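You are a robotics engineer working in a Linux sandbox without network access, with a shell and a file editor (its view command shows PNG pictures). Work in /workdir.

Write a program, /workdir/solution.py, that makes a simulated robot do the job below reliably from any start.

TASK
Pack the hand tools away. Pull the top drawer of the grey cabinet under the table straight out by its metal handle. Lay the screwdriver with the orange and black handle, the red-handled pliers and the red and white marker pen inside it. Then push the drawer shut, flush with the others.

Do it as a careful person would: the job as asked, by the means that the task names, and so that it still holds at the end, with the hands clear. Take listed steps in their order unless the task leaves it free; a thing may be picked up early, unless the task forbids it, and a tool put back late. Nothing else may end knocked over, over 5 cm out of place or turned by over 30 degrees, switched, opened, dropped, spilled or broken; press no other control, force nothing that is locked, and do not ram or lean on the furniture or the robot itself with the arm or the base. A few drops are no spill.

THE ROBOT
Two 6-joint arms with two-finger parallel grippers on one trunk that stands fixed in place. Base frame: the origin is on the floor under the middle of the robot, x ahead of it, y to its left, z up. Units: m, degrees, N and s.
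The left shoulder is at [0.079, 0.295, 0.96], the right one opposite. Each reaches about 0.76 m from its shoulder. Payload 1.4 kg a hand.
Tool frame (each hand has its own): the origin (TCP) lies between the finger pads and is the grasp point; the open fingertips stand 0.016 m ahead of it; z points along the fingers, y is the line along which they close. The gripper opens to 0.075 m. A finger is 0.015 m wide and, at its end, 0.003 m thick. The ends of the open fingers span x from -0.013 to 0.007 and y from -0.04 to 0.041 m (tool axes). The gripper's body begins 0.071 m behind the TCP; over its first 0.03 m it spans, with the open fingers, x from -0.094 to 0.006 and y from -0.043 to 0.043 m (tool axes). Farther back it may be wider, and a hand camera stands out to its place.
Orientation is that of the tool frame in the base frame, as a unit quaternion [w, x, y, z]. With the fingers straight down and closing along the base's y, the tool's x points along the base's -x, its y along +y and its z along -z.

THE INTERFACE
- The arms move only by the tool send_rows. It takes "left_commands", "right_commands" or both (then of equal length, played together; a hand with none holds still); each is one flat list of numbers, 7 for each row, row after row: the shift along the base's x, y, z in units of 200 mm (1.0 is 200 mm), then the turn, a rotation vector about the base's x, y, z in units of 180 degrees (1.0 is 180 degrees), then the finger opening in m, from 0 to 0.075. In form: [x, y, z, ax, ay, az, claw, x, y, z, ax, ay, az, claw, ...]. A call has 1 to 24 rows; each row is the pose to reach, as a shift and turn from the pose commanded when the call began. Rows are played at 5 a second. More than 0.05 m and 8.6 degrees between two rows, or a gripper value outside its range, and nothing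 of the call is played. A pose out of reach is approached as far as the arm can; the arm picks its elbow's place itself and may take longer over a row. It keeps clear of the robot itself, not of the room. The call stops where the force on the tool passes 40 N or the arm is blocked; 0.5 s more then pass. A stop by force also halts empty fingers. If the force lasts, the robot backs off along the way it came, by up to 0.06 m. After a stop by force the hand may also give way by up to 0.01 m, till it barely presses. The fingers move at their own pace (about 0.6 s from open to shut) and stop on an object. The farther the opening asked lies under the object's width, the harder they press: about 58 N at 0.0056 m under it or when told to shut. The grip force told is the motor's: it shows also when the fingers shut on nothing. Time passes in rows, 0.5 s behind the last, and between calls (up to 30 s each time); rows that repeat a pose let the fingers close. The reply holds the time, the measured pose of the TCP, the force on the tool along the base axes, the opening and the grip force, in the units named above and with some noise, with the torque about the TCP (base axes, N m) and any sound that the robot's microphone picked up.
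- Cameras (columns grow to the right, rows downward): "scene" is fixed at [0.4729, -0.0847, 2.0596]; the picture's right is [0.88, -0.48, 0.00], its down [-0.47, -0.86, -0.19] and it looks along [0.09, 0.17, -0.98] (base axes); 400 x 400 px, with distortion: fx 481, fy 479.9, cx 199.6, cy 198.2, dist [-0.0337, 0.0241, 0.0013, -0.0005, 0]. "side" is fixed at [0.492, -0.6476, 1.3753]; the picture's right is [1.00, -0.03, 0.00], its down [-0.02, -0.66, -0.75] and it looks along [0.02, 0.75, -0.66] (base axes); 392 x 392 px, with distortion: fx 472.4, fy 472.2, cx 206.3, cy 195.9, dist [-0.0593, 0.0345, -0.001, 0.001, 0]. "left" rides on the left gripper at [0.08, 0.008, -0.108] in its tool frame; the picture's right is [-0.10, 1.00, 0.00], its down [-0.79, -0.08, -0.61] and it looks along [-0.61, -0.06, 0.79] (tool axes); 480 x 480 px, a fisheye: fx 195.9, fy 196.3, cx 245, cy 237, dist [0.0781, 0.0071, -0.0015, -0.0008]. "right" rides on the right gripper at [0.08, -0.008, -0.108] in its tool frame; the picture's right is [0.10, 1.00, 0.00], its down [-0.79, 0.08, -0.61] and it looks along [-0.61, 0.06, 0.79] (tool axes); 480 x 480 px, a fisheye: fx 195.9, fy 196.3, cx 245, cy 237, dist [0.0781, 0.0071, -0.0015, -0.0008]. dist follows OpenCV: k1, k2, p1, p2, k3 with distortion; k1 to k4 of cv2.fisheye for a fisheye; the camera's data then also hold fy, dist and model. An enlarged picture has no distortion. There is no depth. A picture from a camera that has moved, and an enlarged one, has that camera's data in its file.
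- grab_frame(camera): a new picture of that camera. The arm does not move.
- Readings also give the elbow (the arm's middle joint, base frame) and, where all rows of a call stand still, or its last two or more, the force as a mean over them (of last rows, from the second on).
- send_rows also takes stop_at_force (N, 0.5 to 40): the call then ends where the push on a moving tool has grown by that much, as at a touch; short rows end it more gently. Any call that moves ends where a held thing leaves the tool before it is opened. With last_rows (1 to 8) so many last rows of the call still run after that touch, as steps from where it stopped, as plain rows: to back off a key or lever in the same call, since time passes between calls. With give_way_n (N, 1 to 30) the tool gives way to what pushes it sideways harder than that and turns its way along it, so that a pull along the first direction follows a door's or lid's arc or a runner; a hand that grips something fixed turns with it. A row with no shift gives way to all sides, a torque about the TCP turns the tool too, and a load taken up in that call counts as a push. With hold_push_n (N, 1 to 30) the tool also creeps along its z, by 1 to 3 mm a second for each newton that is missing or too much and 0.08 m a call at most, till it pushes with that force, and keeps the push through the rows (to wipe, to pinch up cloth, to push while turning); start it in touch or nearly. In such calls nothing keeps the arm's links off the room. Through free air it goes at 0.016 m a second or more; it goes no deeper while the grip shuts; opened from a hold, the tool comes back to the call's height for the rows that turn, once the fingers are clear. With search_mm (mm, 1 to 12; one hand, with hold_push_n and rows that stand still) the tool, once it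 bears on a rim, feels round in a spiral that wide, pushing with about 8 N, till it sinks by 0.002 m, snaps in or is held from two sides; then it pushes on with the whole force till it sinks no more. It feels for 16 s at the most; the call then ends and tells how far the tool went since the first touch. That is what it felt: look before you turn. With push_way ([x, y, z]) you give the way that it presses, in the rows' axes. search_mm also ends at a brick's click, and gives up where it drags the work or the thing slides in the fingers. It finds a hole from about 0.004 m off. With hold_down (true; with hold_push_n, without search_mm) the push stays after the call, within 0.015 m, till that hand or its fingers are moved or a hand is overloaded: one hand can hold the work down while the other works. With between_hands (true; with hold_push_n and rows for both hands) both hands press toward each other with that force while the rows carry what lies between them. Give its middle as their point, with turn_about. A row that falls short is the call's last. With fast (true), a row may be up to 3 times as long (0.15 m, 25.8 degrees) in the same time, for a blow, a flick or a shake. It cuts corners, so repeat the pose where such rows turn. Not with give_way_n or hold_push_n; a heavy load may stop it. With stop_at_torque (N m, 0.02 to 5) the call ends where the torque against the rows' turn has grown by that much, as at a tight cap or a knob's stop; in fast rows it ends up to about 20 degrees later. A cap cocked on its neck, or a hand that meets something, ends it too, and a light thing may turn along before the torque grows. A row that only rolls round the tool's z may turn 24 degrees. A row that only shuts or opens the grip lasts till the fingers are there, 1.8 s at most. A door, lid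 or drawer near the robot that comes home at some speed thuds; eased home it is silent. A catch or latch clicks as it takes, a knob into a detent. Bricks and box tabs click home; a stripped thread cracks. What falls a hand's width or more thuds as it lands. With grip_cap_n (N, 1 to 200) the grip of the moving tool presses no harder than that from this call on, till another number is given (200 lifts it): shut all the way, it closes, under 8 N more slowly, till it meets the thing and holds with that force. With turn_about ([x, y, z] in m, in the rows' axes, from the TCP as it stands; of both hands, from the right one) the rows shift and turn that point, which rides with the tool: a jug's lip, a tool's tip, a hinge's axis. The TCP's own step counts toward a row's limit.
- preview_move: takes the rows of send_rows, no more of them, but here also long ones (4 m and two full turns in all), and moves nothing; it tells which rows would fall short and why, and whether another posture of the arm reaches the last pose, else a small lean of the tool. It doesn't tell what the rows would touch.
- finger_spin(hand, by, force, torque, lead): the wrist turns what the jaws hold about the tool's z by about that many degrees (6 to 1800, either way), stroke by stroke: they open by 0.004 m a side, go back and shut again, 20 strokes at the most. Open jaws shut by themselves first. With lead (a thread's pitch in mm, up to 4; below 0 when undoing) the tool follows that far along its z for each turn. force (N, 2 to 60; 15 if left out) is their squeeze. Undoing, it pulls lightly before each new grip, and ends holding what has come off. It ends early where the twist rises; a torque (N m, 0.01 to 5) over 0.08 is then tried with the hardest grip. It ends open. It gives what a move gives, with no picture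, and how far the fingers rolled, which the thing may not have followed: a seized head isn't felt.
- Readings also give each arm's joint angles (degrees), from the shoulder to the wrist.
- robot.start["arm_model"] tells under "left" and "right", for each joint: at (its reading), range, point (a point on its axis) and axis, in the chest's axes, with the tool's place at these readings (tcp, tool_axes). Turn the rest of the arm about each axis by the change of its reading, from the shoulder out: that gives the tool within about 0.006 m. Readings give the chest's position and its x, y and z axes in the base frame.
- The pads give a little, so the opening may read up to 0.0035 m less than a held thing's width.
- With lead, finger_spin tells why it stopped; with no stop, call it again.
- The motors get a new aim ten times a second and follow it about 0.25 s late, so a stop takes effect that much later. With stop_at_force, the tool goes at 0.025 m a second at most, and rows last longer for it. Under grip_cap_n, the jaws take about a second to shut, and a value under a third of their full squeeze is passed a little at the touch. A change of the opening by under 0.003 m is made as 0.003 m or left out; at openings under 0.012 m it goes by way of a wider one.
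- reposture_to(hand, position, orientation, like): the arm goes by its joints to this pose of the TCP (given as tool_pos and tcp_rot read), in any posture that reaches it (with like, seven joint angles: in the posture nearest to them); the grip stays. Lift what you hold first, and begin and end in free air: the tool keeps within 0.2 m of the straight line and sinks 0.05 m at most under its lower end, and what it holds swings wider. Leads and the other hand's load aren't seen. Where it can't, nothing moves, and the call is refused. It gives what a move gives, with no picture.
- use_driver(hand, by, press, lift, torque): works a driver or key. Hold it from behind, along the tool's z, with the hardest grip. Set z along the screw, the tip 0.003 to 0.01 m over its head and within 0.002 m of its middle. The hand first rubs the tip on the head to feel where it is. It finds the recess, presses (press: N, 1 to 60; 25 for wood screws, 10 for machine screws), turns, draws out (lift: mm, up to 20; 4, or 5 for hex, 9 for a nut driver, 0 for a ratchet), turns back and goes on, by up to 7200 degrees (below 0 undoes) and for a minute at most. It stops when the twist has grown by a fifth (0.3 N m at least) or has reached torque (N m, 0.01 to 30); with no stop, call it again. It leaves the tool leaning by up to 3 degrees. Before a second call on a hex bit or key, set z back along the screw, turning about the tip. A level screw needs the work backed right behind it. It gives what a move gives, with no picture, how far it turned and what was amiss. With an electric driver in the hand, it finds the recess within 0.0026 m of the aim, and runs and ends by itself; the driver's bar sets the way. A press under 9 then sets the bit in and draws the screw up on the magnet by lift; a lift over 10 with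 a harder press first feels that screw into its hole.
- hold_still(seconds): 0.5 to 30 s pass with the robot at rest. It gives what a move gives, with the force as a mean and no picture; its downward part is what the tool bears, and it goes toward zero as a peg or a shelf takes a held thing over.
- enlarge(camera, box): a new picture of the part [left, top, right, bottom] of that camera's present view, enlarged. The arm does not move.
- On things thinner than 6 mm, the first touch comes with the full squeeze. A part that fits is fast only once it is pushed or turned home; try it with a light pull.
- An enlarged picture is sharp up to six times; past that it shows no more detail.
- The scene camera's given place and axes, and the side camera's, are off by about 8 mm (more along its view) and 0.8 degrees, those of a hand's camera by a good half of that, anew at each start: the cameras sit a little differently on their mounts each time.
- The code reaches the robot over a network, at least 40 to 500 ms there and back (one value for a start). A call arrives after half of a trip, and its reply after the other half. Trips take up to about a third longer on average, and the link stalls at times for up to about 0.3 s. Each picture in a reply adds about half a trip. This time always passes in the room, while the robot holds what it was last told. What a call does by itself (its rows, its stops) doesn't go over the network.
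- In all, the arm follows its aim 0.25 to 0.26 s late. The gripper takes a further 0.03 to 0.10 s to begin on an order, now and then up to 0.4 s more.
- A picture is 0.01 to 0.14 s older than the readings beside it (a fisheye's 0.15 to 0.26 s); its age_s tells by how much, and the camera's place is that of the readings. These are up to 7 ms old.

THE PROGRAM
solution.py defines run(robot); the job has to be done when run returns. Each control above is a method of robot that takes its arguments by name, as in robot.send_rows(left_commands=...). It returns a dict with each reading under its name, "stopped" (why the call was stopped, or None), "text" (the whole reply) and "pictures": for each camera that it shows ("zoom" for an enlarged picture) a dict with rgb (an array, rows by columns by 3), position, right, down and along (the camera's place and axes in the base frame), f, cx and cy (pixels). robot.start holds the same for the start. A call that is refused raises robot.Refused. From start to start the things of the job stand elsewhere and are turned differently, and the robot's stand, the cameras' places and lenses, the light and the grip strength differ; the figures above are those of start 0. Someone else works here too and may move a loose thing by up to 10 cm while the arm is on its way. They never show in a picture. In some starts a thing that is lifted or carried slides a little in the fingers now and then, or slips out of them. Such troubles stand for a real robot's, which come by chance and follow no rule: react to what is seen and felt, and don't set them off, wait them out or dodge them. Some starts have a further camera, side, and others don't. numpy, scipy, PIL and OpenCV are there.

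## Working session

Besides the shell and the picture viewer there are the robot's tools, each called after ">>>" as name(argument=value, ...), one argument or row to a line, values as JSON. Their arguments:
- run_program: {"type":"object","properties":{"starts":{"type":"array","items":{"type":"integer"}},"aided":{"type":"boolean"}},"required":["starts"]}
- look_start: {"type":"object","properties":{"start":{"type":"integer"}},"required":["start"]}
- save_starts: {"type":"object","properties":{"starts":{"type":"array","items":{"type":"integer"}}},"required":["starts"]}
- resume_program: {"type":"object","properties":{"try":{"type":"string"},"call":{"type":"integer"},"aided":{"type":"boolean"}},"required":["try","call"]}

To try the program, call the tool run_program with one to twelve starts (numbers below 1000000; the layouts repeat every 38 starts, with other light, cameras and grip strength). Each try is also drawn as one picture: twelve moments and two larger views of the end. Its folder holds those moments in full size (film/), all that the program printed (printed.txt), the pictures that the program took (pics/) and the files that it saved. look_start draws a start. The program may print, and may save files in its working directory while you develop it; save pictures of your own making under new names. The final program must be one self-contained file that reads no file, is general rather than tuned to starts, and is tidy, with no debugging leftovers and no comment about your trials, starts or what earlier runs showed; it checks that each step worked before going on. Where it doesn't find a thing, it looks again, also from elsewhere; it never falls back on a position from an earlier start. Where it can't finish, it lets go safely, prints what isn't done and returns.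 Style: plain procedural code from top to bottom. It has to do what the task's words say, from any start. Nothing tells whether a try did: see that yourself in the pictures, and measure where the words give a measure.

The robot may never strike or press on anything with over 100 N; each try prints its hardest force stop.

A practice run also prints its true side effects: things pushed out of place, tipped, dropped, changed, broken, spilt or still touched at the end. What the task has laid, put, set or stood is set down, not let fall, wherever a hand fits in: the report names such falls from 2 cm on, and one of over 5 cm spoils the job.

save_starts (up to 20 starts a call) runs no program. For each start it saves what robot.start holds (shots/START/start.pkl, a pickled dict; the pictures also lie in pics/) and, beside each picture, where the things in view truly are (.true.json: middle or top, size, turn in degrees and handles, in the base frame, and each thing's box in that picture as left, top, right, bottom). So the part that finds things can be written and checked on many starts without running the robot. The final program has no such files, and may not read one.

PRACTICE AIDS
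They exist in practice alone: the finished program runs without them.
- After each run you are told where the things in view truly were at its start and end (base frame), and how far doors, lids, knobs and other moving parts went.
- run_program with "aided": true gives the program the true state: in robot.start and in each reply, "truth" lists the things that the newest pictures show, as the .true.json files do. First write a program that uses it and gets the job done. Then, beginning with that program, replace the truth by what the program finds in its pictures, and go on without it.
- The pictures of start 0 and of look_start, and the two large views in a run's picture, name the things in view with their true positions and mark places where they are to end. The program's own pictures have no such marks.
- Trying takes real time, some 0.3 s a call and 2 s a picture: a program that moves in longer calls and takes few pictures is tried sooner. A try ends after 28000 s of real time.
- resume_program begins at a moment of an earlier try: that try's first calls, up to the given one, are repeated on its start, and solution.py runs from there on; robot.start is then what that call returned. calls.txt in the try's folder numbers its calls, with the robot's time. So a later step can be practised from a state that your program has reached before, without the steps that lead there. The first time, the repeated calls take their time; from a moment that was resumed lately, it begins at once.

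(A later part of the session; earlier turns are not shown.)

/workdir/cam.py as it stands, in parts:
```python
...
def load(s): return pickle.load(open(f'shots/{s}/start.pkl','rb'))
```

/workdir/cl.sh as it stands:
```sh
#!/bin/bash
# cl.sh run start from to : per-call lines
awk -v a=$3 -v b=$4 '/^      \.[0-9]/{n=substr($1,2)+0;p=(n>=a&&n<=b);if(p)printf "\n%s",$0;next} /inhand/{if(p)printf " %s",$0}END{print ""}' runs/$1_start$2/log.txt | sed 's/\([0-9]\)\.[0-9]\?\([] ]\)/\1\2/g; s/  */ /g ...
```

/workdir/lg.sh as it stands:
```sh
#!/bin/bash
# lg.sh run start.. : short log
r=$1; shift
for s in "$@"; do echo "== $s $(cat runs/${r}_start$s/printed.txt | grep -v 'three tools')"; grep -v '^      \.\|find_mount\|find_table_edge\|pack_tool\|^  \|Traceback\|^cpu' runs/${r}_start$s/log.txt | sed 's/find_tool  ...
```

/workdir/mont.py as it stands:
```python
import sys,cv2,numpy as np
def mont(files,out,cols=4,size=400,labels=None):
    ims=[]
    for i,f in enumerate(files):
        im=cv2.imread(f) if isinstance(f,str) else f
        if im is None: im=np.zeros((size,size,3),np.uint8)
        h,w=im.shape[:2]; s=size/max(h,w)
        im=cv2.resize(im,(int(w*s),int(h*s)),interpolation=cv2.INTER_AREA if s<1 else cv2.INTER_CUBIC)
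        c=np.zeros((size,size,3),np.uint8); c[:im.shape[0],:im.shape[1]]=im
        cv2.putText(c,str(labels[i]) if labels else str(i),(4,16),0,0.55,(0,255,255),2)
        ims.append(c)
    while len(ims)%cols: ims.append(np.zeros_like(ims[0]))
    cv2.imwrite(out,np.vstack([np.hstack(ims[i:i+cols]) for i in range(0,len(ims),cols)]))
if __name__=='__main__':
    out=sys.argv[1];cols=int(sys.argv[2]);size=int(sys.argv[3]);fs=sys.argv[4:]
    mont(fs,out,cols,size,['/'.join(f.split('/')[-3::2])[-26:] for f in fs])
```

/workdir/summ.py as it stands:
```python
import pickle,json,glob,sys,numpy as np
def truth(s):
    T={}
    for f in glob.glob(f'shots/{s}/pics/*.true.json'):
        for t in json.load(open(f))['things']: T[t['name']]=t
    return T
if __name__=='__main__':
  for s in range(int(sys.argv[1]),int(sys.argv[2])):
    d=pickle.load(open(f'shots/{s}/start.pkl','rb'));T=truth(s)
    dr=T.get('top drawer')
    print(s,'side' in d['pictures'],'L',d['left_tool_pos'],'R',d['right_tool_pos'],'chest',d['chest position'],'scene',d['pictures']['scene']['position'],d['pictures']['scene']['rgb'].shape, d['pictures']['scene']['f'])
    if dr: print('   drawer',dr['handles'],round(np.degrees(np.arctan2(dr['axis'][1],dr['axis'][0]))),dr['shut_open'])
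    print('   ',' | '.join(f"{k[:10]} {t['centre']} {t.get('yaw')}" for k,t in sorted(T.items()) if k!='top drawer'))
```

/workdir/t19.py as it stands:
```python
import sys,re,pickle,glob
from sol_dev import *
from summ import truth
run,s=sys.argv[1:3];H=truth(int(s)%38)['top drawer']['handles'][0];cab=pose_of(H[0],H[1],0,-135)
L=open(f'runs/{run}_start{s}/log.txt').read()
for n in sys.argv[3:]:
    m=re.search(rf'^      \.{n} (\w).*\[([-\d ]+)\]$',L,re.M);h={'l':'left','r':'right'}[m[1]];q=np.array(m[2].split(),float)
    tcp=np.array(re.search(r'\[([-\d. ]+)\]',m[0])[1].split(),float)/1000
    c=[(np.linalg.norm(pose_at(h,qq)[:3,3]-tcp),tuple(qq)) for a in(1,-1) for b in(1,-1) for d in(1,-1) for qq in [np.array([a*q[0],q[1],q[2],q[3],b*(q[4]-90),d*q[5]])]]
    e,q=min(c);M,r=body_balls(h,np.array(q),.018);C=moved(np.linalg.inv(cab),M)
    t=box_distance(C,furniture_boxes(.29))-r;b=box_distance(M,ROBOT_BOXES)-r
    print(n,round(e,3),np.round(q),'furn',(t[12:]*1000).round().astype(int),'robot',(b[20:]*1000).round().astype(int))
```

```bash
cd /workdir && cat > ev.sh <<'E'
#!/bin/bash
# unusual events of a run
for d in runs/$1_start*; do echo "== ${d#*start} $(grep -c find_cabinet $d/log.txt)cab $(grep -c pick_up $d/log.txt)pick $(grep '^IN' $d/log.txt | sed 's/0\././g;s/,\.5[0-9]*,/,/g;s/t[0-9]*//g') $(grep push_home $d/log.txt | grep -v '!!'| cut -d' ' -f3-)"; grep -E '^!!|False|## moved|Error' $d/log.txt | grep -v "push_home.*click" | awk -F'[][]' '/moved/{split($2,a," "); if (a[1]*a[1]+a[2]*a[2]+a[3]*a[3]<400) next} {print "   " $0}' | sed 's/  */ /g;s/0\././g' | cut -c1-150; done
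E
chmod +x ev.sh; ./ev.sh 016; ./ev.sh 013 | grep -v '^ !!'; ./cl.sh 016 45 13 21; python3 - <<'E'
import glob,pickle,cv2,numpy as np
from mont import mont
ims=[];lab=[]
for f in sorted(glob.glob('runs/016_*/p*[t].pkl')):
    d=pickle.load(open(f,'rb'));h=f.split('_')[-1][:-4]
    if d['pulled']>.2 and d['reading'][h+'_tool_pos'][2]<.69 and d['reading'][h+'_finger_gap']<.07: ims.append(d['pic']['rgb'][:400,40:440,::-1].copy());lab.append(f[14:-4])
print(len(ims));mont(ims[:12],'v/a.png',4,380,lab[:12])
E
```

```text
== 44 2cab 5pick IN <.081,.047,3> <.066,-.023,-168> <.049,.011,14> <.165,.001,100> .2863 True (-0.035 0.072 0.578)
== 45 3cab 3pick IN <.049,.008,172> <.033,-.066,-177> <.037,-.028,-3> <.180,.001,100> .3014 True (-0.019 0.070 0.608)
 ## moved 111 pliers [ 9. -9. -17.] .0
 !! 170 run/shut_drawer/push_home/nudge/reach {'the right forearm leant on something, up to 12 N': ''}
 !! 171 run/shut_drawer/push_home/nudge/reach {'the right forearm leant on something, up to 23 N': ''}
 !! 172 run/shut_drawer/push_home/nudge/reach {'the right forearm leant on something, up to 33 N': '', 'hardest pres
 !! 173 run/shut_drawer/push_home/nudge/reach {'the right forearm leant on something, up to 40 N': '', 'hardest pres
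 !! 174 run/shut_drawer/push_home/nudge/reach stopped in row 2 (right hand): the arm was blocked (forearm on somethi
 !! 175 run/shut_drawer/push_home/nudge/reach {'the right forearm leant on something, up to 6 N': '', 'hardest press
 !! 176 <module>/run/run/shut_drawer/nudge/reach {'the right forearm leant on something, up to 6 N': '', 'hardest press
 !! 177 <module>/run/run/let_go/park/travel/follow {'hardest press of base, trunk or arm so far': '43 N'}
 !! 178 <module>/run/run/let_go/park/travel/follow {'hardest press of base, trunk or arm so far': '43 N'}
== 63 2cab 3pick IN <.060,-.040,177> <.077,.063,-168> <.104,-.001,-168> <.171,-.001,99> .2924 True (-0.024 0.072 0.547)
== 68 2cab 4pick IN <.062,-.054,172> <.049,.028,165> <.165,-.011,-61> <.173,.002,101> .2932 True (-0.024 0.073 0.580)
 !! 209 run/shut_drawer/push_home/nudge/reach {'the right forearm leant on something, up to 9 N': ''}
 !! 210 <module>/run/run/shut_drawer/nudge/reach {'the right forearm leant on something, up to 7 N': ''}
== 71 2cab 5pick IN <.064,-.042,176> <.064,.018,1> <.112,-.009,-165> <.170,-.000,100> .29 True (-0.032 0.072 0.560)
 ## moved 74 pliers [-33. 21. .] 1.0
 !! 97 run/pack_tool/lay_down/carry/follow stopped in row 11 (left hand): the held thing left the tool; the comma
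 97 lay_down False TRUE<-.379,-.235,.771,16>t3
 !! 120 run/pack_tool/lay_down/carry/follow stopped in row 7 (left hand): the held thing left the tool; the comman
 120 lay_down False TRUE<-.379,-.240,.771,15>t3
== 75 2cab 3pick IN <.072,.047,171> <.054,-.042,-6> <.122,-.020,161> <.173,.010,98> .2899 True (-0.031 0.069 0.570)
 ## moved 152 marker pen [-8. 22. -2.] -1.0
== 40 2cab 3pick IN <.059,-.059,177> <.086,.044,-175> <.033,-.031,-179> <.171,.000,100> .2921 True (-0.029 0.071 0.573)
== 44 2cab 5pick IN <.076,.049,1> <.064,-.020,-168> <.044,.014,14> <.158,.001,100> .2784 True (-0.029 0.074 0.574)
 ## moved 62 cross screwdriver [ 6. -32. 1.] 3.0
== 45 5cab 0pick  
== 48 2cab 6pick IN <.057,.048,176> <.065,-.024,2> <.185,.007,79> <.163,.003,101> .2857 True (-0.029 0.073 0.564)
 187 lay_down False TRUE<-.069,-.139,.769,-170>t18
== 49 2cab 6pick IN <.081,-.028,-170> <.043,.039,-173> <.021,-.002,-178> <.174,.000,100> .2947 True (-0.025 0.071 0.564)
 ## moved 23 cross screwdriver [ 1. -31. .] .0
 ## moved 24 cross screwdriver [ 2. -28. .] 1.0
 132 lay_down False TRUE<-.055,.000,.768,-169>t1
== 50 2cab 4pick IN <.052,-.025,178> <.081,.047,-165> <.134,-.062,24> <.174,.013,95> .3009 True (-0.027 0.069 0.562)
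 ## moved 166 marker pen [ -4. 9. -3.] 9.0
== 55 2cab 4pick IN <.078,-.034,-169> <.136,.047,-4> <.034,-.011,2> <.182,.006,98> .2999 True (-0.028 0.071 0.577)
 ## moved 176 marker pen [-18. 22. -1.] 17.0
== 56 2cab 3pick IN <.069,-.045,174> <.112,.049,9> <.113,.003,-165> <.170,.001,99> .2913 True (-0.024 0.071 0.557)
== 60 2cab 4pick IN <.061,-.059,180> <.059,.015,2> <.104,-.019,-164> <.174,-.000,100> .2955 True (-0.028 0.070 0.574)
== 61 2cab 4pick IN <.065,-.021,167> <.142,.047,24> <.016,.025,2> <.194,.021,106> .2982 True (-0.025 0.072 0.560)
 ## moved 178 hex key [ -1. -21. .] 7.0
== 73 2cab 3pick IN <.069,-.030,-159> <.052,.067,-174> <.023,-.014,13> <.185,.000,100> .3059 True (-0.030 0.072 0.550)
== 75 2cab 2pick IN <-.116,-.279,.775,83> <.055,-.040,-3> <.035,.011,-18> <.171,-.000,100> .293 True (-0.032 0.067 0.568)

 .15 r6 [426 91 595] lag [2 0 5] rot [0 -0 0] F [-3 -2 5] gap 0.0448 0 [41 84 95 -52 86 87]
 .16 r1 [421 90 588] lag [0 -1 3] rot [-0 -0 0] F [-1 -2 4] gap 0.0448 0 [41 85 94 -52 86 87]
 .17 r1 [424 92 591] lag [1 -0 4] rot [0 -0 0] F [-2 -3 2] gap 0.0448 0 [41 85 94 -52 86 87]
 .18 r6 [423 91 587] lag [0 -1 0] rot [-0 -0 0] F [0 -1 0] gap 0.0122 17 [42 86 94 -51 87 87]
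 .19 r7 [368 27 577] lag [0 -6 -12] rot [-1 -1 -1] F [2 2 -9] gap 0.0125 15 [39 77 109 -41 84 84]
 .20 r8 [314 -30 568] lag [2 -7 -13] rot [-2 -2 -1] F [0 4 -15] gap 0.0129 16 [36 74 119 -37 80 80]
 .21 r8 [262 -83 560] lag [5 -2 -13] rot [-1 -3 -0] F [-0 4 -15] gap 0.0129 17 [30 75 127 -36 75 74]
18
```

View /workdir/v/a.png

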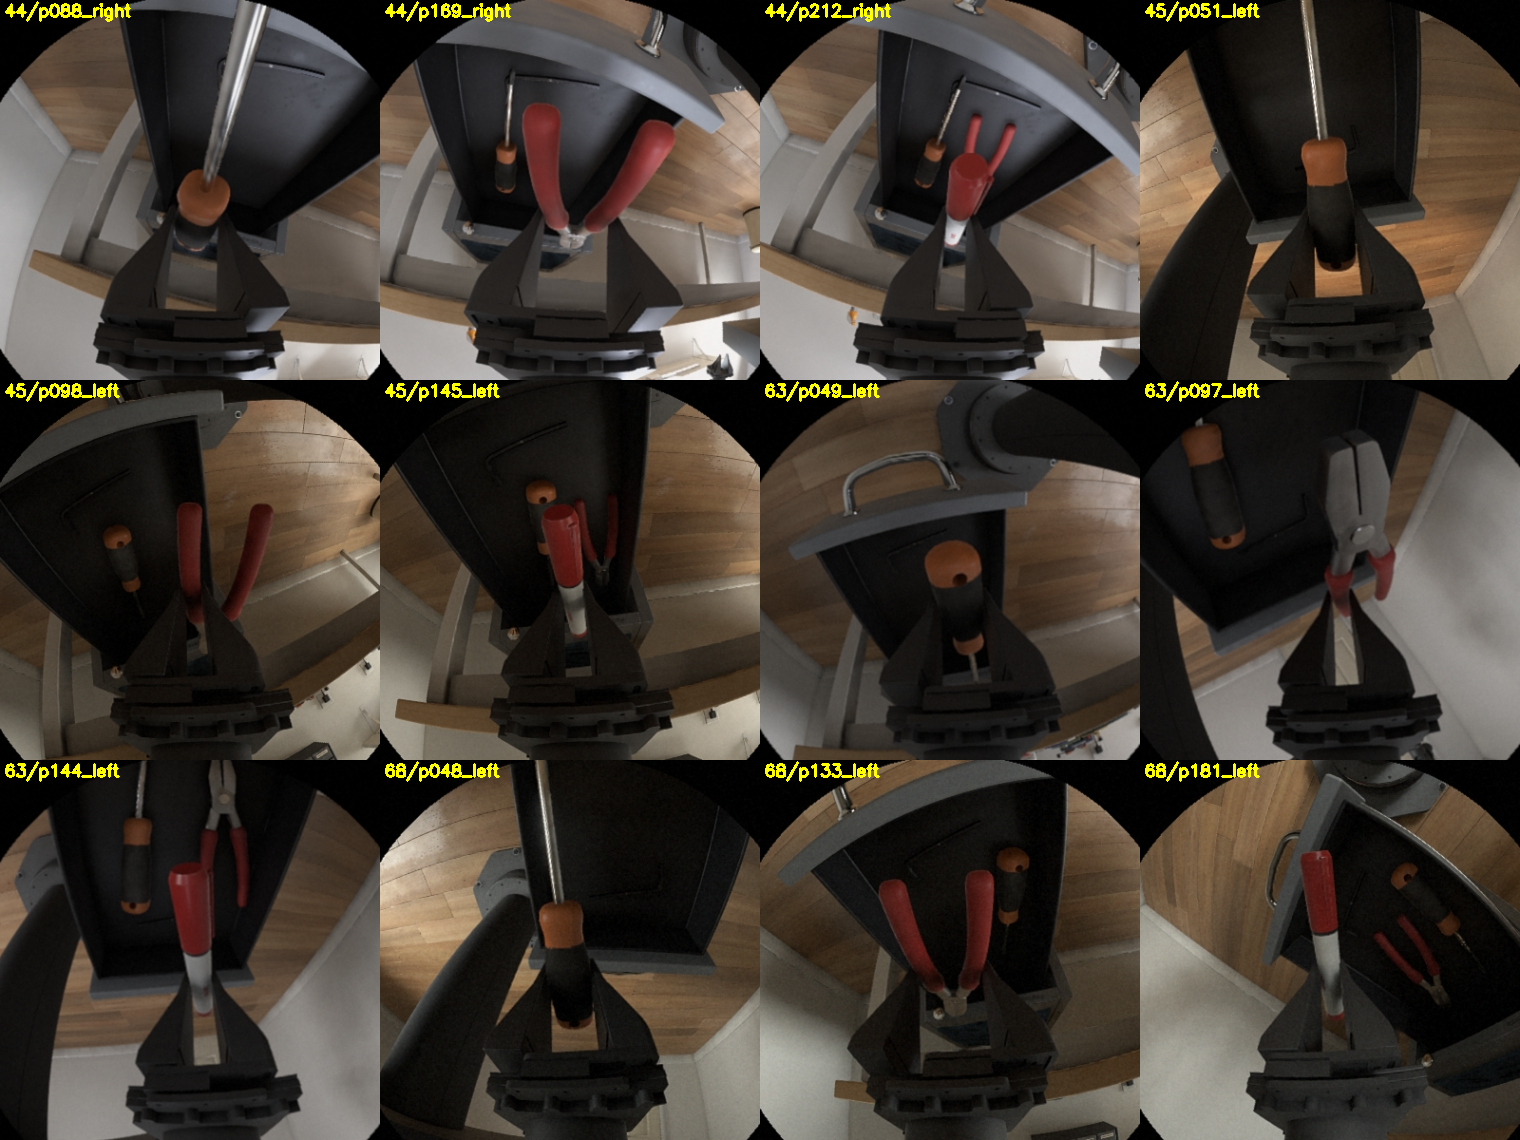

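```bash
cd /workdir && ./lg.sh 013 61 | sed -n '12,22p'; ./cl.sh 013 61 165 180; ./lg.sh 016 71 | sed -n '11,24p'; ./cl.sh 016 71 93 97;./cl.sh 016 71 118 120; ./cl.sh 016 45 168 172; python3 t19.py 016 45 170; python3 t19.py 016 68 209
```

```text
64 pli .84 sp-.02 l <-.008,-.000,-.008,-0> [L 0 2 5 25 1.8 <.120,.040,15>] 
67 pli .82 sp-.07 l <-.011,.005,-.008,0> fd -.001 pick True fd .005 
95 lay True TRUE<.131,.042,.524,11>t1
100 pli .72 sp-.03 rD <.008,.001,-.008,-1>
102 mar .82 s <-.002,.013,-.009,1> [L 180 5 10 45 2.4 <-.070,-.120,-15>] 
106 mar .84 l <.013,.003,-.009,-0> [L 180 5 10 45 2.5 <-.070,-.120,-15>] 
109 mar .75 l <.025,-.001,-.009,-0> fd .002 pick True fd -.001 
## moved 139 marker pen [-4. 8. -1.] -1.0
139 lay True TRUE<-.082,-.124,.768,-14>t54
142 mar .72 s <.012,.004,-.008,2> [R 180 5 -5 35 1.1 <.040,.020,15>] 
145 mar .83 r <.014,.005,-.008,-1> [R 180 5 -5 35 1.1 <.040,.020,15>] 

 .165 r2 [449 -103 560] lag [-2 -0 2] rot [0 0 0] F [-1 -1 4] gap 0.0171 51 [23 75 103 -30 73 -34] ih [-9 0 11] 1 56
 .166 r1 [455 -100 558] lag [1 1 5] rot [0 -0 -0] F [-3 -1 4] gap 0.0171 50 [23 76 102 -30 73 -34] ih [-10 1 11] 1 56
 .167 r1 [451 -102 550] lag [-1 1 2] rot [0 0 -0] F [-2 -1 3] gap 0.0171 50 [23 77 101 -30 73 -34] ih [-9 1 12] 1 56
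 .168 r1 [452 -102 545] lag [-0 1 2] rot [0 0 -0] F [-1 -1 2] gap 0.0171 51 [23 78 100 -30 73 -34] ih [-10 0 12] 1 56
 .169 r1 [452 -101 540] lag [-0 2 2] rot [0 0 -0] F [-1 -0 3] gap 0.0171 50 [23 79 99 -30 73 -34] ih [-8 1 12] 1 56
 .170 r1 [455 -100 538] lag [1 3 5] rot [0 -0 -0] F [-1 0 3] gap 0.0171 51 [23 80 98 -30 73 -34] ih [-9 0 12] 1 56
 .171 r1 [456 -99 536] lag [3 4 8] rot [0 -0 -0] F [-2 -0 3] gap 0.0171 51 [23 81 98 -31 73 -34] ih [-10 0 12] 1 56
 .172 r1 [458 -99 532] lag [7 6 9] rot [1 -1 -0] F [-1 -1 5] gap 0.0175 50 [23 82 98 -32 73 -34] ih [-9 0 12] 1 57
 .173 r1 [459 -99 530] lag [12 8 12] rot [1 -2 -0] F [-1 -1 6] gap 0.0171 50 [23 82 97 -34 73 -34] ih [-10 1 13] 1 58
 .174 r1 [461 -99 529] lag [18 10 16] rot [1 -3 -0] F [0 0 4] gap 0.0171 50 [23 83 98 -36 73 -34] ih [-11 0 13] 2 59
 .175 r1 [462 -98 527] lag [19 10 19] rot [2 -3 -0] F [-2 -1 8] gap 0.0171 50 [23 84 97 -36 73 -34] ih [-10 0 13] 2 59
 .176 r1 [461 -98 528] lag [18 11 14] rot [2 -3 -0] F [3 1 -0] gap 0.0171 50 [23 83 97 -36 73 -34] ih [-10 1 13] 2 59
 .177 r6 [465 -99 529] lag [22 10 15] rot [1 -4 -0] F [1 0 2] gap 0.0293 0 [23 83 98 -37 73 -34]
 .178 r5 [437 -109 560] lag [-2 -1 -3] rot [-0 -0 -0] F [1 0 -3] gap 0.0293 0 [24 74 107 -33 73 -34]
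 .179 r11 [384 -171 858] lag [-4 -2 -3] rot [-0 0 -0] F [-0 0 -2] gap 0.0293 0 [17 6 131 14 70 -40]
 .180 r6 [419 -102 781] lag [-1 -1 1] rot [0 -0 0] F [-6 -4 1] gap 0.0745 0 [29 41 94 35 87 -17]
70 pli .68 sp-.01 s <.035,-.004,-.008,0> [L 180 2 -5 35 2.3 <.060,.030,-0>] 
73 pli .73 sp-.02 l <-.008,.004,-.008,-1> [L 180 2 -15 40 3.2 <.060,.040,-0>] 
## moved 74 pliers [-33. 21. .] 10.0
76 pli .68 sp.23 l <.002,.013,-.008,-13> [L 180 2 -5 40 2.4 <.060,.040,-0>] 
79 pli .76 sp.21 l <-.004,.011,-.008,-14> [L 180 2 -5 40 2.4 <.060,.040,-0>] 
82 pli .73 sp.21 l <.003,.008,-.008,-15> fd .007 pick True 
97 lay False TRUE<-.379,-.235,.771,16>t3
99 pli .63 sp-.01 s <.032,.001,-.011,-1> [L 180 0 0 25 1.1 <.060,.030,-0>] 
102 pli .69 sp-.01 l <-.009,.005,-.011,-1> [L 180 0 0 25 1.6 <.060,.030,-0>] 
105 pli .72 sp-.03 l <-.004,.004,-.011,-2> fd .004 pick True 
120 lay False TRUE<-.379,-.240,.771,15>t3
122 pli .60 sp-.03 s <.032,.001,-.011,0> [L 180 0 0 25 2.3 <.060,.030,-0>] 
125 pli .69 sp-.03 l <-.005,.005,-.011,-1> [L 180 0 0 25 2.6 <.060,.030,-0>] 
128 pli .69 sp-.01 l <.002,.004,-.011,-1> fd .004 pick True fd .004 

 .93 l1 [601 616 783] lag [1 3 22] rot [0 -0 0] F [-7 -2 4] gap 0.0333 0 [-27 69 48 25 109 31]
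 .94 l1 [600 617 782] lag [1 4 22] rot [1 -0 0] F [-1 -2 5] gap 0.0262 0 [-27 69 49 25 109 31]
 .95 l1 [602 617 782] lag [2 5 22] rot [1 -0 0] F [-2 -2 5] gap 0.0192 1 [-27 69 49 24 109 31]
 .96 l6 [604 619 783] lag [5 6 23] rot [1 -1 0] F [-5 -2 4] gap 0.0129 47 [-27 69 48 24 109 31] ih [14 -17 1] -6 1
 .97 l24 [579 516 852] lag [41 260 -8] rot [0 0 9] F [0 -0 0] gap 0 37 [-22 42 84 14 102 38] ih [-15 -53 -61] 2 3

 .118 l1 [579 535 779] lag [-3 2 16] rot [1 0 0] F [5 2 5] gap 0.0522 1 [-22 71 38 50 106 34]
 .119 l6 [579 534 779] lag [-3 1 16] rot [1 0 0] F [-5 -2 3] gap 0.0511 50 [-22 71 39 50 106 34] ih [7 -7 8] -2 3
 .120 l24 [576 523 854] lag [40 361 -7] rot [0 -0 12] F [-8 -2 -1] gap 0 41 [-21 66 32 62 105 35] ih [-4 -7 -66] 1 3

 .168 r24 [443 18 600] lag [-13 -6 -7] rot [-0 3 0] F [-4 -3 2] gap 0 34 [30 78 100 -41 76 79]
 .169 r3 [469 48 603] lag [-10 -2 -2] rot [-0 2 1] F [-6 -5 8] gap 0 35 [32 82 92 -43 78 81]
 .170 r2 [469 48 604] lag [-13 -5 -2] rot [-0 2 1] F [-9 -6 9] gap 0 35 [32 82 92 -43 78 81]
 .171 r2 [472 50 605] lag [-13 -6 -0] rot [0 1 1] F [-14 -10 11] gap 0 34 [32 83 92 -45 78 81]
 .172 r2 [478 52 607] lag [-12 -8 0] rot [1 -0 1] F [-18 -12 12] gap 0 35 [32 84 91 -47 78 81]
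170 0.002 [ 32.  82.  92. -43.  12.  81.] furn [ 27  38  60  37  46  62  67  61 298 221 172 139 265 195 152 128 115  21] robot [122 111 128 143 167 144 148 153 158 239]
209 0.008 [ 24.  97.  55. -20.  16.  77.] furn [ 34  36  17  35  38  59  76  69 301 226 173 135 279 205 158 126 103  13] robot [108 157 196 226 162 189 215 236 259 347]
```

```bash
cd /workdir; ls; wc -l src/*.py; cat build.sh; cat src/a_head.py
```

```text
__pycache__
build.sh
cam.py
cl.sh
ed.py
ev.sh
exp
grid.py
ik.py
kin.py
lg.sh
mk.sh
mock.py
mont.py
ov.py
pics
pk.py
runs
shots
sol_dev.py
solution.py
src
src_012
start0
summ.py
t1.py
t10.py
t11.py
t12.py
t13.py
t14.py
t15.py
t16.py
t17.py
t18.py
t19.py
t2.py
t20.py
t21.py
t22.py
t23.py
t24.py
t25.py
t26.py
t27.py
t28.py
t29.py
t3.py
t30.py
t31.py
t32.py
t4.py
t5.py
t6.py
t7.py
t8.py
t9.py
v
   92 src/a_head.py
  181 src/b_see.py
   79 src/b_see2.py
  115 src/c_arm.py
  103 src/d_plan.py
  170 src/e_move.py
  337 src/f_job.py
   77 src/z_dev.py
 1154 total
#!/bin/bash
cd /workdir; cat src/[a-y]*.py > sol_dev.py
if [ "$1" = final ]; then grep -v '#DBG' sol_dev.py > solution.py; else cat sol_dev.py src/z_dev.py > solution.py; fi
python3 -m py_compile solution.py
"""Packs the screwdriver, the pliers and the marker pen into the cabinet's top drawer.

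Lengths are in metres and angles in degrees. A tool's place is (x, y, yaw) of its middle. The
cabinet's frame has its origin on the floor under the shut top handle; its axes point out along
the runners, across the front, and up.
"""
from itertools import product
from types import SimpleNamespace

import cv2
import numpy as np
from scipy import ndimage
from scipy.spatial import cKDTree
from scipy.spatial.transform import Rotation

UP = np.array([0.0, 0.0, 1.0])
SIDE = {"left": 1, "right": -1}

# Furniture.
TABLE_Z = 0.76
TABLE_LIP = 0.013        # the table's edge overhangs the shut handle by this
HANDLE_Z = 0.552
HANDLE_OUT = 0.042       # from a drawer's front to the middle of its bar
FRONT_THICK = 0.018
FRONT_HALF = 0.117
FRONT_TOP_Z = 0.598
DRAWER_PITCH = 0.096
DRAWER_TRAVEL = 0.315
DRAWER_HALF = 0.10
DRAWER_DEEP = 0.342
DRAWER_FLOOR_Z = 0.516
DRAWER_WALL_Z = 0.586

# Tools, drawn from above as strokes (x0, y0, x1, y1, half width, colour); x runs along the tool.
RED, ORANGE, WHITE = (165, 45, 45), (210, 115, 62), (205, 195, 185)
BLACK, CHROME, STEEL = (58, 52, 48), (95, 84, 70), (135, 127, 118)
WOOD, DRAWER_GREY = (160, 128, 88), (48, 45, 41)
STROKES = {
    "screwdriver": [(-0.100, 0, -0.080, 0, 0.015, ORANGE), (-0.080, 0, -0.045, 0, 0.016, BLACK),
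                    (-0.045, 0, -0.021, 0, 0.014, BLACK), (-0.021, 0, 0.002, 0, 0.012, ORANGE),
                    (0.002, 0, 0.089, 0, 0.003, CHROME), (0.089, 0, 0.101, 0, 0.003, BLACK)],
    "pliers": [(-0.086, 0.020, -0.025, 0.020, 0.007, RED), (-0.026, 0.020, 0.017, 0.014, 0.007, RED),
               (-0.086, -0.020, -0.025, -0.020, 0.007, RED), (-0.026, -0.020, 0.017, -0.014, 0.007, RED),
               (0.025, 0, 0.066, 0, 0.012, STEEL), (0.066, 0, 0.086, 0, 0.009, STEEL)],
    "marker": [(-0.0675, 0, -0.059, 0, 0.009, RED), (-0.059, 0, 0.018, 0, 0.009, WHITE),
               (0.018, 0, 0.0675, 0, 0.009, RED)],
}
HALF_HEIGHT = {"screwdriver": 0.016, "pliers": 0.008, "marker": 0.009}
ANCHOR = {"screwdriver": (-0.01, 0), "pliers": (-0.03, 0.02), "marker": (0.04, 0)}    # a red or orange spot
HINGE_X = {"pliers": 0.036}
SURE_MATCH = {"screwdriver": 0.5, "pliers": 0.5, "marker": 0.6}    # beyond what other things score
TINT_WEIGHTS = np.float32([1, 1, 0.3])

# Where a tool may be gripped: (x, y, width, finger opening, cost).
GRIP_SPOTS = {
    "screwdriver": [(-0.05, 0, 0.031, 0.07, 0.0), (-0.035, 0, 0.028, 0.07, 0.1), (-0.065, 0, 0.031, 0.07, 0.2)],
    "pliers": [(-0.005, 0, 0.048, 0.075, 0.0), (-0.03, 0, 0.054, 0.075, 0.5)]
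    + [(x, side * y, 0.015, 0.04, cost) for side in (-1, 1)
       for x, y, cost in ((-0.015, 0.0185, 1.0), (-0.04, 0.02, 1.3), (-0.065, 0.02, 2.0))],
    "marker": [(x, 0, 0.018, 0.055, (x / 0.04) ** 2) for x in np.linspace(-0.054, 0.054, 9)],
}
LANES = {"screwdriver": 0.045, "pliers": 0.035, "marker": 0.0}    # wished distance from the drawer's middle
RELAY_COST = 3.0
SETBACK_COSTS = np.array([0.3, 0.3, 0.6, 0, 0])    # for sharing hand, flip, spot, lean or pitch with a failed grip
LET_GO = 0.012           # the fingers open by this much to let go

# An arm's joints are its swing, shoulder and elbow, and its wrist's pitch, yaw and roll.
ARM_BASE = np.array([0.06, 0.3, 0.96])
SHOULDER_OUT, UPPER_ARM, ELBOW_OFFSET, FOREARM, WRIST = 0.02, 0.264, 0.06, 0.245, 0.074
WRIST_TO_TCP = np.array([0.044, 0.0, 0.1663])
LONGEST_CHORD = 0.509    # from shoulder to wrist, with the elbow still bent
LOWEST = np.array([-140, -60, 2, -86, -86, -116])
HIGHEST = np.array([140, 116, 172, 86, 86, 116])
PARKED = {"left": (80, 15, 90, 75, 0, 0), "right": (-90, 15, 90, 75, 0, 0)}
FINGERS_DOWN = np.diag([-1.0, 1.0, -1.0, 1.0])
FINGERTIP = 0.016
SAG = 0.008              # an outstretched hand hangs this much lower than it reads

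# A hand's shape, as balls (x, y, z, radius) in its tool frame; a finger's y counts from its pad.
FINGER_BALLS = np.array([(0, 0.004, -0.003, 0.006), (-0.022, 0.006, -0.018, 0.008), (-0.003, 0.009, -0.025, 0.009),
                         (-0.006, 0.014, -0.052, 0.014), (-0.048, 0.009, -0.042, 0.01), (-0.086, 0.004, -0.054, 0.009)])
BODY_BALLS = np.array([(x, y, -0.076, 0.015) for x in (-0.083, -0.005) for y in (-0.032, 0.032)]
                      + [(-0.044, 0, -0.11, 0.03), (-0.044, 0, -0.166, 0.035), (0.04, 0, -0.11, 0.01),
                         (0.08, 0, -0.11, 0.016)])
ROBOT_BOXES = np.array([[(-0.1, -0.445, 0.775), (0.18, 0.445, 0.895)], [(-0.1, -0.1, 0.0), (0.1, 0.1, 0.8)]])
FINGER_OUTLINE = np.array([(0.006, 0.0192, -0.04), (0.006, 0.0074, -0.012), (0.006, 0.0024, 0.016),
                           (0.006, 0.0007, 0.016), (-0.007, 0.0007, 0.016), (-0.0336, 0.0007, -0.02)])
FINGER_ROOT = np.array([(0.006, 0.029, -0.055), (-0.03, 0.029, -0.07), (-0.094, 0, -0.05)])

SLOW, STEADY, BRISK = 0.012, 0.02, 0.032    # metres to a row
CARRY_HEIGHT = 0.085
HIGH_LOOK, LOW_LOOK = 0.13, 0.05
```

```bash
cd /workdir; cat src/b_see.py
```

```text
# ---------------------------------------------------------------- seeing

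def project(pic, points):
    """Pixels (column, row) of points in the base frame; far off the picture if out of view."""
    rays = np.asarray(points, float) - pic["position"]
    x, y, z = rays @ pic["right"], rays @ pic["down"], rays @ pic["along"]
    k = pic.get("dist", np.zeros(5))
    radius = np.hypot(x, y) + 1e-12
    angle = np.arctan2(radius, z)
    if pic.get("model") == "fisheye":
        seen = angle < 1.08
        scale = angle * np.polyval([k[3], k[2], k[1], k[0], 1], angle ** 2) / radius
        a, b = x * scale, y * scale
    else:
        seen = angle < 1.0
        x, y = x / np.maximum(z, 1e-3), y / np.maximum(z, 1e-3)
        r2 = x * x + y * y
        scale = np.polyval([k[4], k[1], k[0], 1], r2)
        a = x * scale + 2 * k[2] * x * y + k[3] * (r2 + 2 * x * x)
        b = y * scale + 2 * k[3] * x * y + k[2] * (r2 + 2 * y * y)
    pixels = np.stack([pic["f"] * a + pic["cx"], pic.get("fy", pic["f"]) * b + pic["cy"]], -1)
    return np.where(seen[..., None], pixels, -1e4)


def sample(image, pixels):
    """Values of an image at a two-dimensional array of pixels; zero outside it."""
    return cv2.remap(image, np.float32(pixels), None, cv2.INTER_LINEAR)


def tints(rgb):
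    """Redness, yellowness and brightness, on scales that a change of light only shifts."""
    red, green, blue = np.moveaxis(np.log(np.float32(rgb) + 10), -1, 0)
    return np.stack([red - green, green - blue, green], -1)


def level_view(pic, middle, half, z, cell):
    """The picture's tints, redrawn on a square of the level plane at height z."""
    steps = np.arange(-half, half, cell)
    x, y = np.meshgrid(middle[0] + steps, middle[1] + steps)
    pixels = project(pic, np.stack([x, y, np.full_like(x, z)], -1))
    rgb = cv2.GaussianBlur(np.float32(pic["rgb"]), (0, 0), 0.5)
    shown = np.float32(pic.get("shown", np.ones(rgb.shape[:2])))
    return SimpleNamespace(colour=tints(sample(rgb, pixels)), seen=np.float32(sample(shown, pixels) > 0.99),
                           corner=np.asarray(middle[:2]) - half, cell=cell, xy=np.stack([x, y], -1))


def climb(score, start, spread, count=300, rounds=6):
    """Maximises a vectorised score near start by ever narrower random sampling."""
    rng = np.random.default_rng(0)
    best, mean, cov = start, start, np.diag(np.square(spread))
    for _ in range(rounds):
        trials = np.vstack([best, rng.multivariate_normal(mean, cov, count)])
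        scores = score(trials)
        elite = trials[np.argsort(-scores)[:20 + count // 75]]
        best, mean, cov = elite[0], elite.mean(0), 1.3 * np.cov(elite.T)
    return best, scores.max()


def placed(points, places):
    """Points in a tool's own plane, moved to each of the places (x, y, yaw)."""
    places = np.atleast_2d(places)
    turn = np.exp(1j * np.radians(places[:, 2:3]))
    moved = (points[..., 0] + 1j * points[..., 1]) * turn + places[:, :1] + 1j * places[:, 1:2]
    return np.stack([moved.real, moved.imag], -1)


def splayed(name, points, splay):
    """Points of a hinged tool after each of its handles has swung out by a slope."""
    arm = np.sign(points[:, 1:2]) * np.maximum(HINGE_X.get(name, -1) - points[:, :1], 0)
    return points + np.clip(splay, 0, 0.3) * arm * np.eye(points.shape[1])[1]


def tool_pattern(name, ground, cell, rim, eye=UP):
    """Points on a tool and on a rim of ground around it, with the tints that an eye in the tool's frame sees there."""
    x, y = np.meshgrid(*[np.arange(-(half // cell), half // cell + 1) * cell for half in (0.15, 0.06)])
    slant = (complex(*eye[:2]) - x - 1j * y) / (eye[2] - HALF_HEIGHT[name])
    rgb = np.zeros(x.shape + (3,))
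    for grow, height, stroke in product((rim, 0.0), np.linspace(-1, 1, 17) * HALF_HEIGHT[name], STROKES[name]):
        x0, y0, x1, y1, half, colour = stroke
        run, bulge = complex(x1 - x0, y1 - y0), 1 - (height / min(half, HALF_HEIGHT[name])) ** 2
        if bulge > 0:
            local = (x - x0 + 1j * (y - y0) + height * slant - run / 2) * abs(run) / run
            inside = (abs(local.real) < abs(run) / 2 + grow) & (abs(local.imag) < half * np.sqrt(bulge) + grow)
            rgb[inside] = ground if grow else colour
    drawn = rgb[..., 0] > 0
    return np.stack([x[drawn], y[drawn]], -1), tints(rgb[drawn])


def matcher(view, expected):
    """A function that correlates the view with the expected tints, for each of many sets of points."""
    colour, expected = (view.colour - expected.mean(0)) * TINT_WEIGHTS, (expected - expected.mean(0)) * TINT_WEIGHTS
    planes = [plane * view.seen for plane in (1, (colour ** 2).sum(-1), *cv2.split(colour))]
    power = (expected ** 2).sum(1)

    def likeness(points):
        pixels = np.float32((points - view.corner) / view.cell)
        seen, squares, *found = [sample(plane, pixels) for plane in planes]
        count = seen.sum(1) + 1e-3
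        mean, wanted = np.sum(found, -1) / count, expected.T @ seen.T / count
        both = sum(plane @ tint for plane, tint in zip(found, expected.T)) / count - (mean * wanted).sum(0)
        own = squares.sum(1) / count - (mean ** 2).sum(0) + 0.04 * power.mean()
        ideal = seen @ power / count - (wanted ** 2).sum(0) + 1e-5
        share = seen.mean(1) * np.minimum(1, ideal / power.mean())
        return both / np.sqrt(own * ideal) * np.minimum(1, 0.3 + 0.85 * share)

    return likeness


def find_tool(pic, name, near, within, tracking=False):
    """The best match for a tool that lies on the level of the frame near, within a distance of it.

    With tracking, near is where the tool was last seen: it has hardly turned, and has more likely stayed than not.
    A match is x, y, yaw, scale in length, scale in width and splay.
    """
    middle, surface_z, heading = near[:2, 3], near[2, 3], np.degrees(np.arctan2(near[1, 0], near[0, 0]))
    view = level_view(pic, middle, within + 0.12, surface_z + HALF_HEIGHT[name], 0.002)
    ground = WOOD if surface_z > FRONT_TOP_Z else DRAWER_GREY
    redness = cv2.GaussianBlur(view.colour[..., 0], (0, 0), 1.2)
    redness = (ndimage.white_tophat(redness, 21) * view.seen)[::2, ::2].ravel()
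    seeds = view.xy[::2, ::2].reshape(-1, 2)[np.argsort(-redness)[:1500]]

    def pattern(x, y, yaw, cell, rim):
        eye = moved(np.linalg.inv(pose_of(x, y, surface_z, yaw)), [pic["position"]])[0]
        return tool_pattern(name, ground, cell, rim, eye)

    def doubt(middles):
        distance = np.linalg.norm(middles - middle, axis=-1)
        return (distance > within) + 0.12 * tracking * np.minimum(distance / 0.06, 1) ** 2

    def refined(start):
        points, expected = pattern(*start[:3], 0.002, 0.01)
        front = points[:, 0] > 0.014
        parts = [front | ~front] + ([] if tracking else [front, ~front])    # each half on its own tells the way round
        matchers = [matcher(view, expected[part]) for part in parts]

        def fit(trials):
            shapes = placed(splayed(name, points, trials[:, 5:, None]) * trials[:, None, 3:5], trials)
            matches = [likeness(shapes[:, part]) for likeness, part in zip(matchers, parts)]
            return np.mean(matches, axis=0) - ((trials[:, 3:5] - 1) ** 2).sum(1)

        best, score = climb(fit, start, [0.004, 0.004, 3, 0.04, 0.04, 0.03], count=120)
        return best, score - doubt(best[:2])

    starts, scores, results = [], [], []
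    for yaw in heading + (np.arange(-30, 31, 6) if tracking else np.arange(0, 360, 6)):
        points, expected = pattern(*middle, yaw, 0.0066, 0.012)
        likeness = matcher(view, expected)
        for splay in (0, 0.12, 0.24) if name in HINGE_X else (0,):
            outline = placed(splayed(name, np.vstack([ANCHOR[name], points]), splay), [0, 0, yaw])[0]
            middles = seeds - outline[0]
            starts.append(np.c_[middles, np.tile([yaw, 1, 1, splay], (len(seeds), 1))])
            scores.append(likeness(middles[:, None] + outline[1:]) - doubt(middles))
    starts, scores = np.vstack(starts), np.hstack(scores)
    for _ in range(4):
        start = starts[scores.argmax()]
        results.append(refined(start))
        alike = np.cos(np.radians(starts[:, 2] - start[2])) > 0.8
        scores[alike & (np.linalg.norm(starts[:, :2] - start[:2], axis=1) < 0.025)] = -1
    (x, y, yaw, _, _, splay), score = max(results, key=lambda result: result[1])
    return SimpleNamespace(name=name, place=pose_of(x, y, surface_z, yaw), splay=splay, score=score,
                           RES=results, #DBG
                           )


def find_table_edge(pic):
    """The table's edge that faces the robot: its direction from the base, and its distance."""
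    view = level_view(pic, (0.45, 0.1), 0.6, TABLE_Z, 0.003)
    wood = np.float32(view.colour[..., 0] + view.colour[..., 1] > 0.12) * view.seen
    light = view.colour[..., 2] - 2 * view.colour[..., 0]
    away, along = np.meshgrid(np.arange(0.22, 0.6, 0.003), np.arange(-0.6, 0.6, 0.006))
    best = (0.0, None, None)
    for heading in np.arange(-80, 80, 0.5):
        pixels = (placed(np.stack([away, along], -1), [0, 0, heading]) - view.corner) / view.cell
        level, wooden = sample(light, pixels), sample(wood, pixels)
        steps = np.clip(level[:, 2:] - level[:, :-2], -0.2, 0.2) * wooden[:, 2:] * wooden[:, :-2]
        length = steps.sum(0) * 0.006 / 0.2
        if length.max() > best[0]:
            best = (length.max(), heading, away[0, length.argmax() + 1])
    return best
```

```bash
cd /workdir; cat src/b_see2.py
```

```text
def moved(pose, points):
    """Points given in a frame, or in each of many frames, expressed outside it."""
    return np.asarray(points) @ np.swapaxes(pose[..., :3, :3], -1, -2) + pose[..., None, :3, 3]


def pose_of(x, y, z, yaw=0.0, lean=0.0, pitch=0.0):
    """Frames as 4 x 4 matrices, turned about z by yaw, about x by lean and about y against pitch."""
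    x, y, z, yaw, lean, pitch = np.broadcast_arrays(x, y, z, yaw, lean, pitch)
    turns = Rotation.from_euler("ZXY", np.stack([yaw, lean, -pitch], -1).reshape(-1, 3), degrees=True)
    poses = np.zeros(x.shape + (4, 4))
    poses[..., :3, :3] = turns.as_matrix().reshape(x.shape + (3, 3))
    poses[..., 3] = np.stack([x, y, z, np.ones(x.shape)], -1)
    return poses


def displaced(points, pivot, trials):
    """Points as a hand's readings would have them, for trials of a turn about the pivot and a shift."""
    turns = Rotation.from_rotvec(trials[:, :3], degrees=True).as_matrix()
    return (points + trials[:, None, 3:] - pivot) @ np.swapaxes(turns, 1, 2) + pivot


def find_cabinet(pic, tcp, guess, leeway):
    """Fits the seams round the drawer fronts. Gives the cabinet's frame and the share of seams seen.

    The hand's true tilt differs from its reading, so the fit may also turn the view about the TCP.
    """
    cell, seam_z = 0.0015, FRONT_TOP_Z - DRAWER_PITCH * np.arange(5)
    level = [(-HANDLE_OUT, y, z) for y in np.linspace(-0.92, 0.92, 14) * FRONT_HALF for z in seam_z]
    upright = [(-HANDLE_OUT, y, z) for y in (-FRONT_HALF, FRONT_HALF) for z in np.arange(0.25, 0.68, 0.008)]
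    weights = np.where(np.array(level + upright)[:, 2] <= FRONT_TOP_Z, 1, -1)    # none lie over the top front
    eye, pivot = moved(np.linalg.inv(guess), [pic["position"], tcp])
    y, z = np.meshgrid(np.arange(-0.45, 0.45, cell), np.arange(-0.15, 0.75, cell))
    pixels = project(pic, moved(guess, np.stack([np.full_like(y, -HANDLE_OUT), y, z], -1)))
    flat = np.log(sample(cv2.GaussianBlur(np.float32(pic["rgb"]).mean(2), (0, 0), 0.7), pixels) + 12)
    seams = [ndimage.black_tophat(ndimage.median_filter(flat, along), across)
             for along, across in (((1, 31), (11, 1)), ((31, 1), (1, 9)))]
    spread = np.array([4, 4, 4, 0.02, leeway, 0.015])

    def darkness(maps, trials):
        found = []
        for points, dark in zip((level, upright), maps):
            rays = displaced(points, pivot, trials) - eye
            hits = eye[1:] + rays[..., 1:] * (-HANDLE_OUT - eye[0]) / rays[..., :1]
            found.append(sample(dark, (hits - [y.min(), z.min()]) / cell))
        return np.hstack(found)

    def score(trials):
        return darkness(blurred, trials) @ weights - 0.1 * ((trials / spread) ** 2).sum(1)

    fits = np.random.default_rng(0).normal(size=(81, 6)) * spread
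    for blur, scale in ((5, 1), (2.5, 0.4), (1.2, 0.15)):
        blurred = [cv2.GaussianBlur(np.clip(dark - 0.02, 0, 0.08), (0, 0), blur) * (2 + blur) for dark in seams]
        results = [climb(score, fit, scale * np.array([3, 3, 3, 0.012, 0.015, 0.01]), 200, 8) for fit in fits]
        fits = [fit for fit, _ in sorted(results, key=lambda result: -result[1])[:len(fits) // 3]]
    seen = darkness(seams, fits[0][None])[0] > 0.04
    return guess @ pose_of(*fits[0][3:]), seen[weights > 0].mean()


def find_mount(pic, pose, gap):
    """How far a hand's camera sits from its given place, in the tool frame, told by the dark fingers' outline.

    Also gives the contrast along that outline, which says how far to trust it.
    """
    edge = ndimage.zoom(FINGER_OUTLINE, (6, 1), order=1, mode="nearest") + [0, gap / 2, 0]
    edges = moved(pose, [edge, edge[::-1] * [1, -1, 1]])
    runs = np.diff(project(pic, edges), axis=1).reshape(-1, 2)
    lengths = np.linalg.norm(runs, axis=1)
    inward = 1.5 * runs[:, ::-1] * [1, -1] / lengths[:, None]
    middles = (edges[:, 1:] + edges[:, :-1]).reshape(-1, 3) / 2
    light = np.log(cv2.GaussianBlur(np.float32(pic["rgb"][..., 0]), (0, 0), 1.0) + 10)

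    def contrast(trials):
        pixels = project(pic, middles - (trials @ pose[:3, :3].T)[:, None])
        steps = np.clip(sample(light, pixels - inward) - sample(light, pixels + inward), -0.5, 0.7)
        return np.average(steps, axis=1, weights=lengths)

    return climb(contrast, np.zeros(3), [0.004, 0.003, 0.005], count=600)
```

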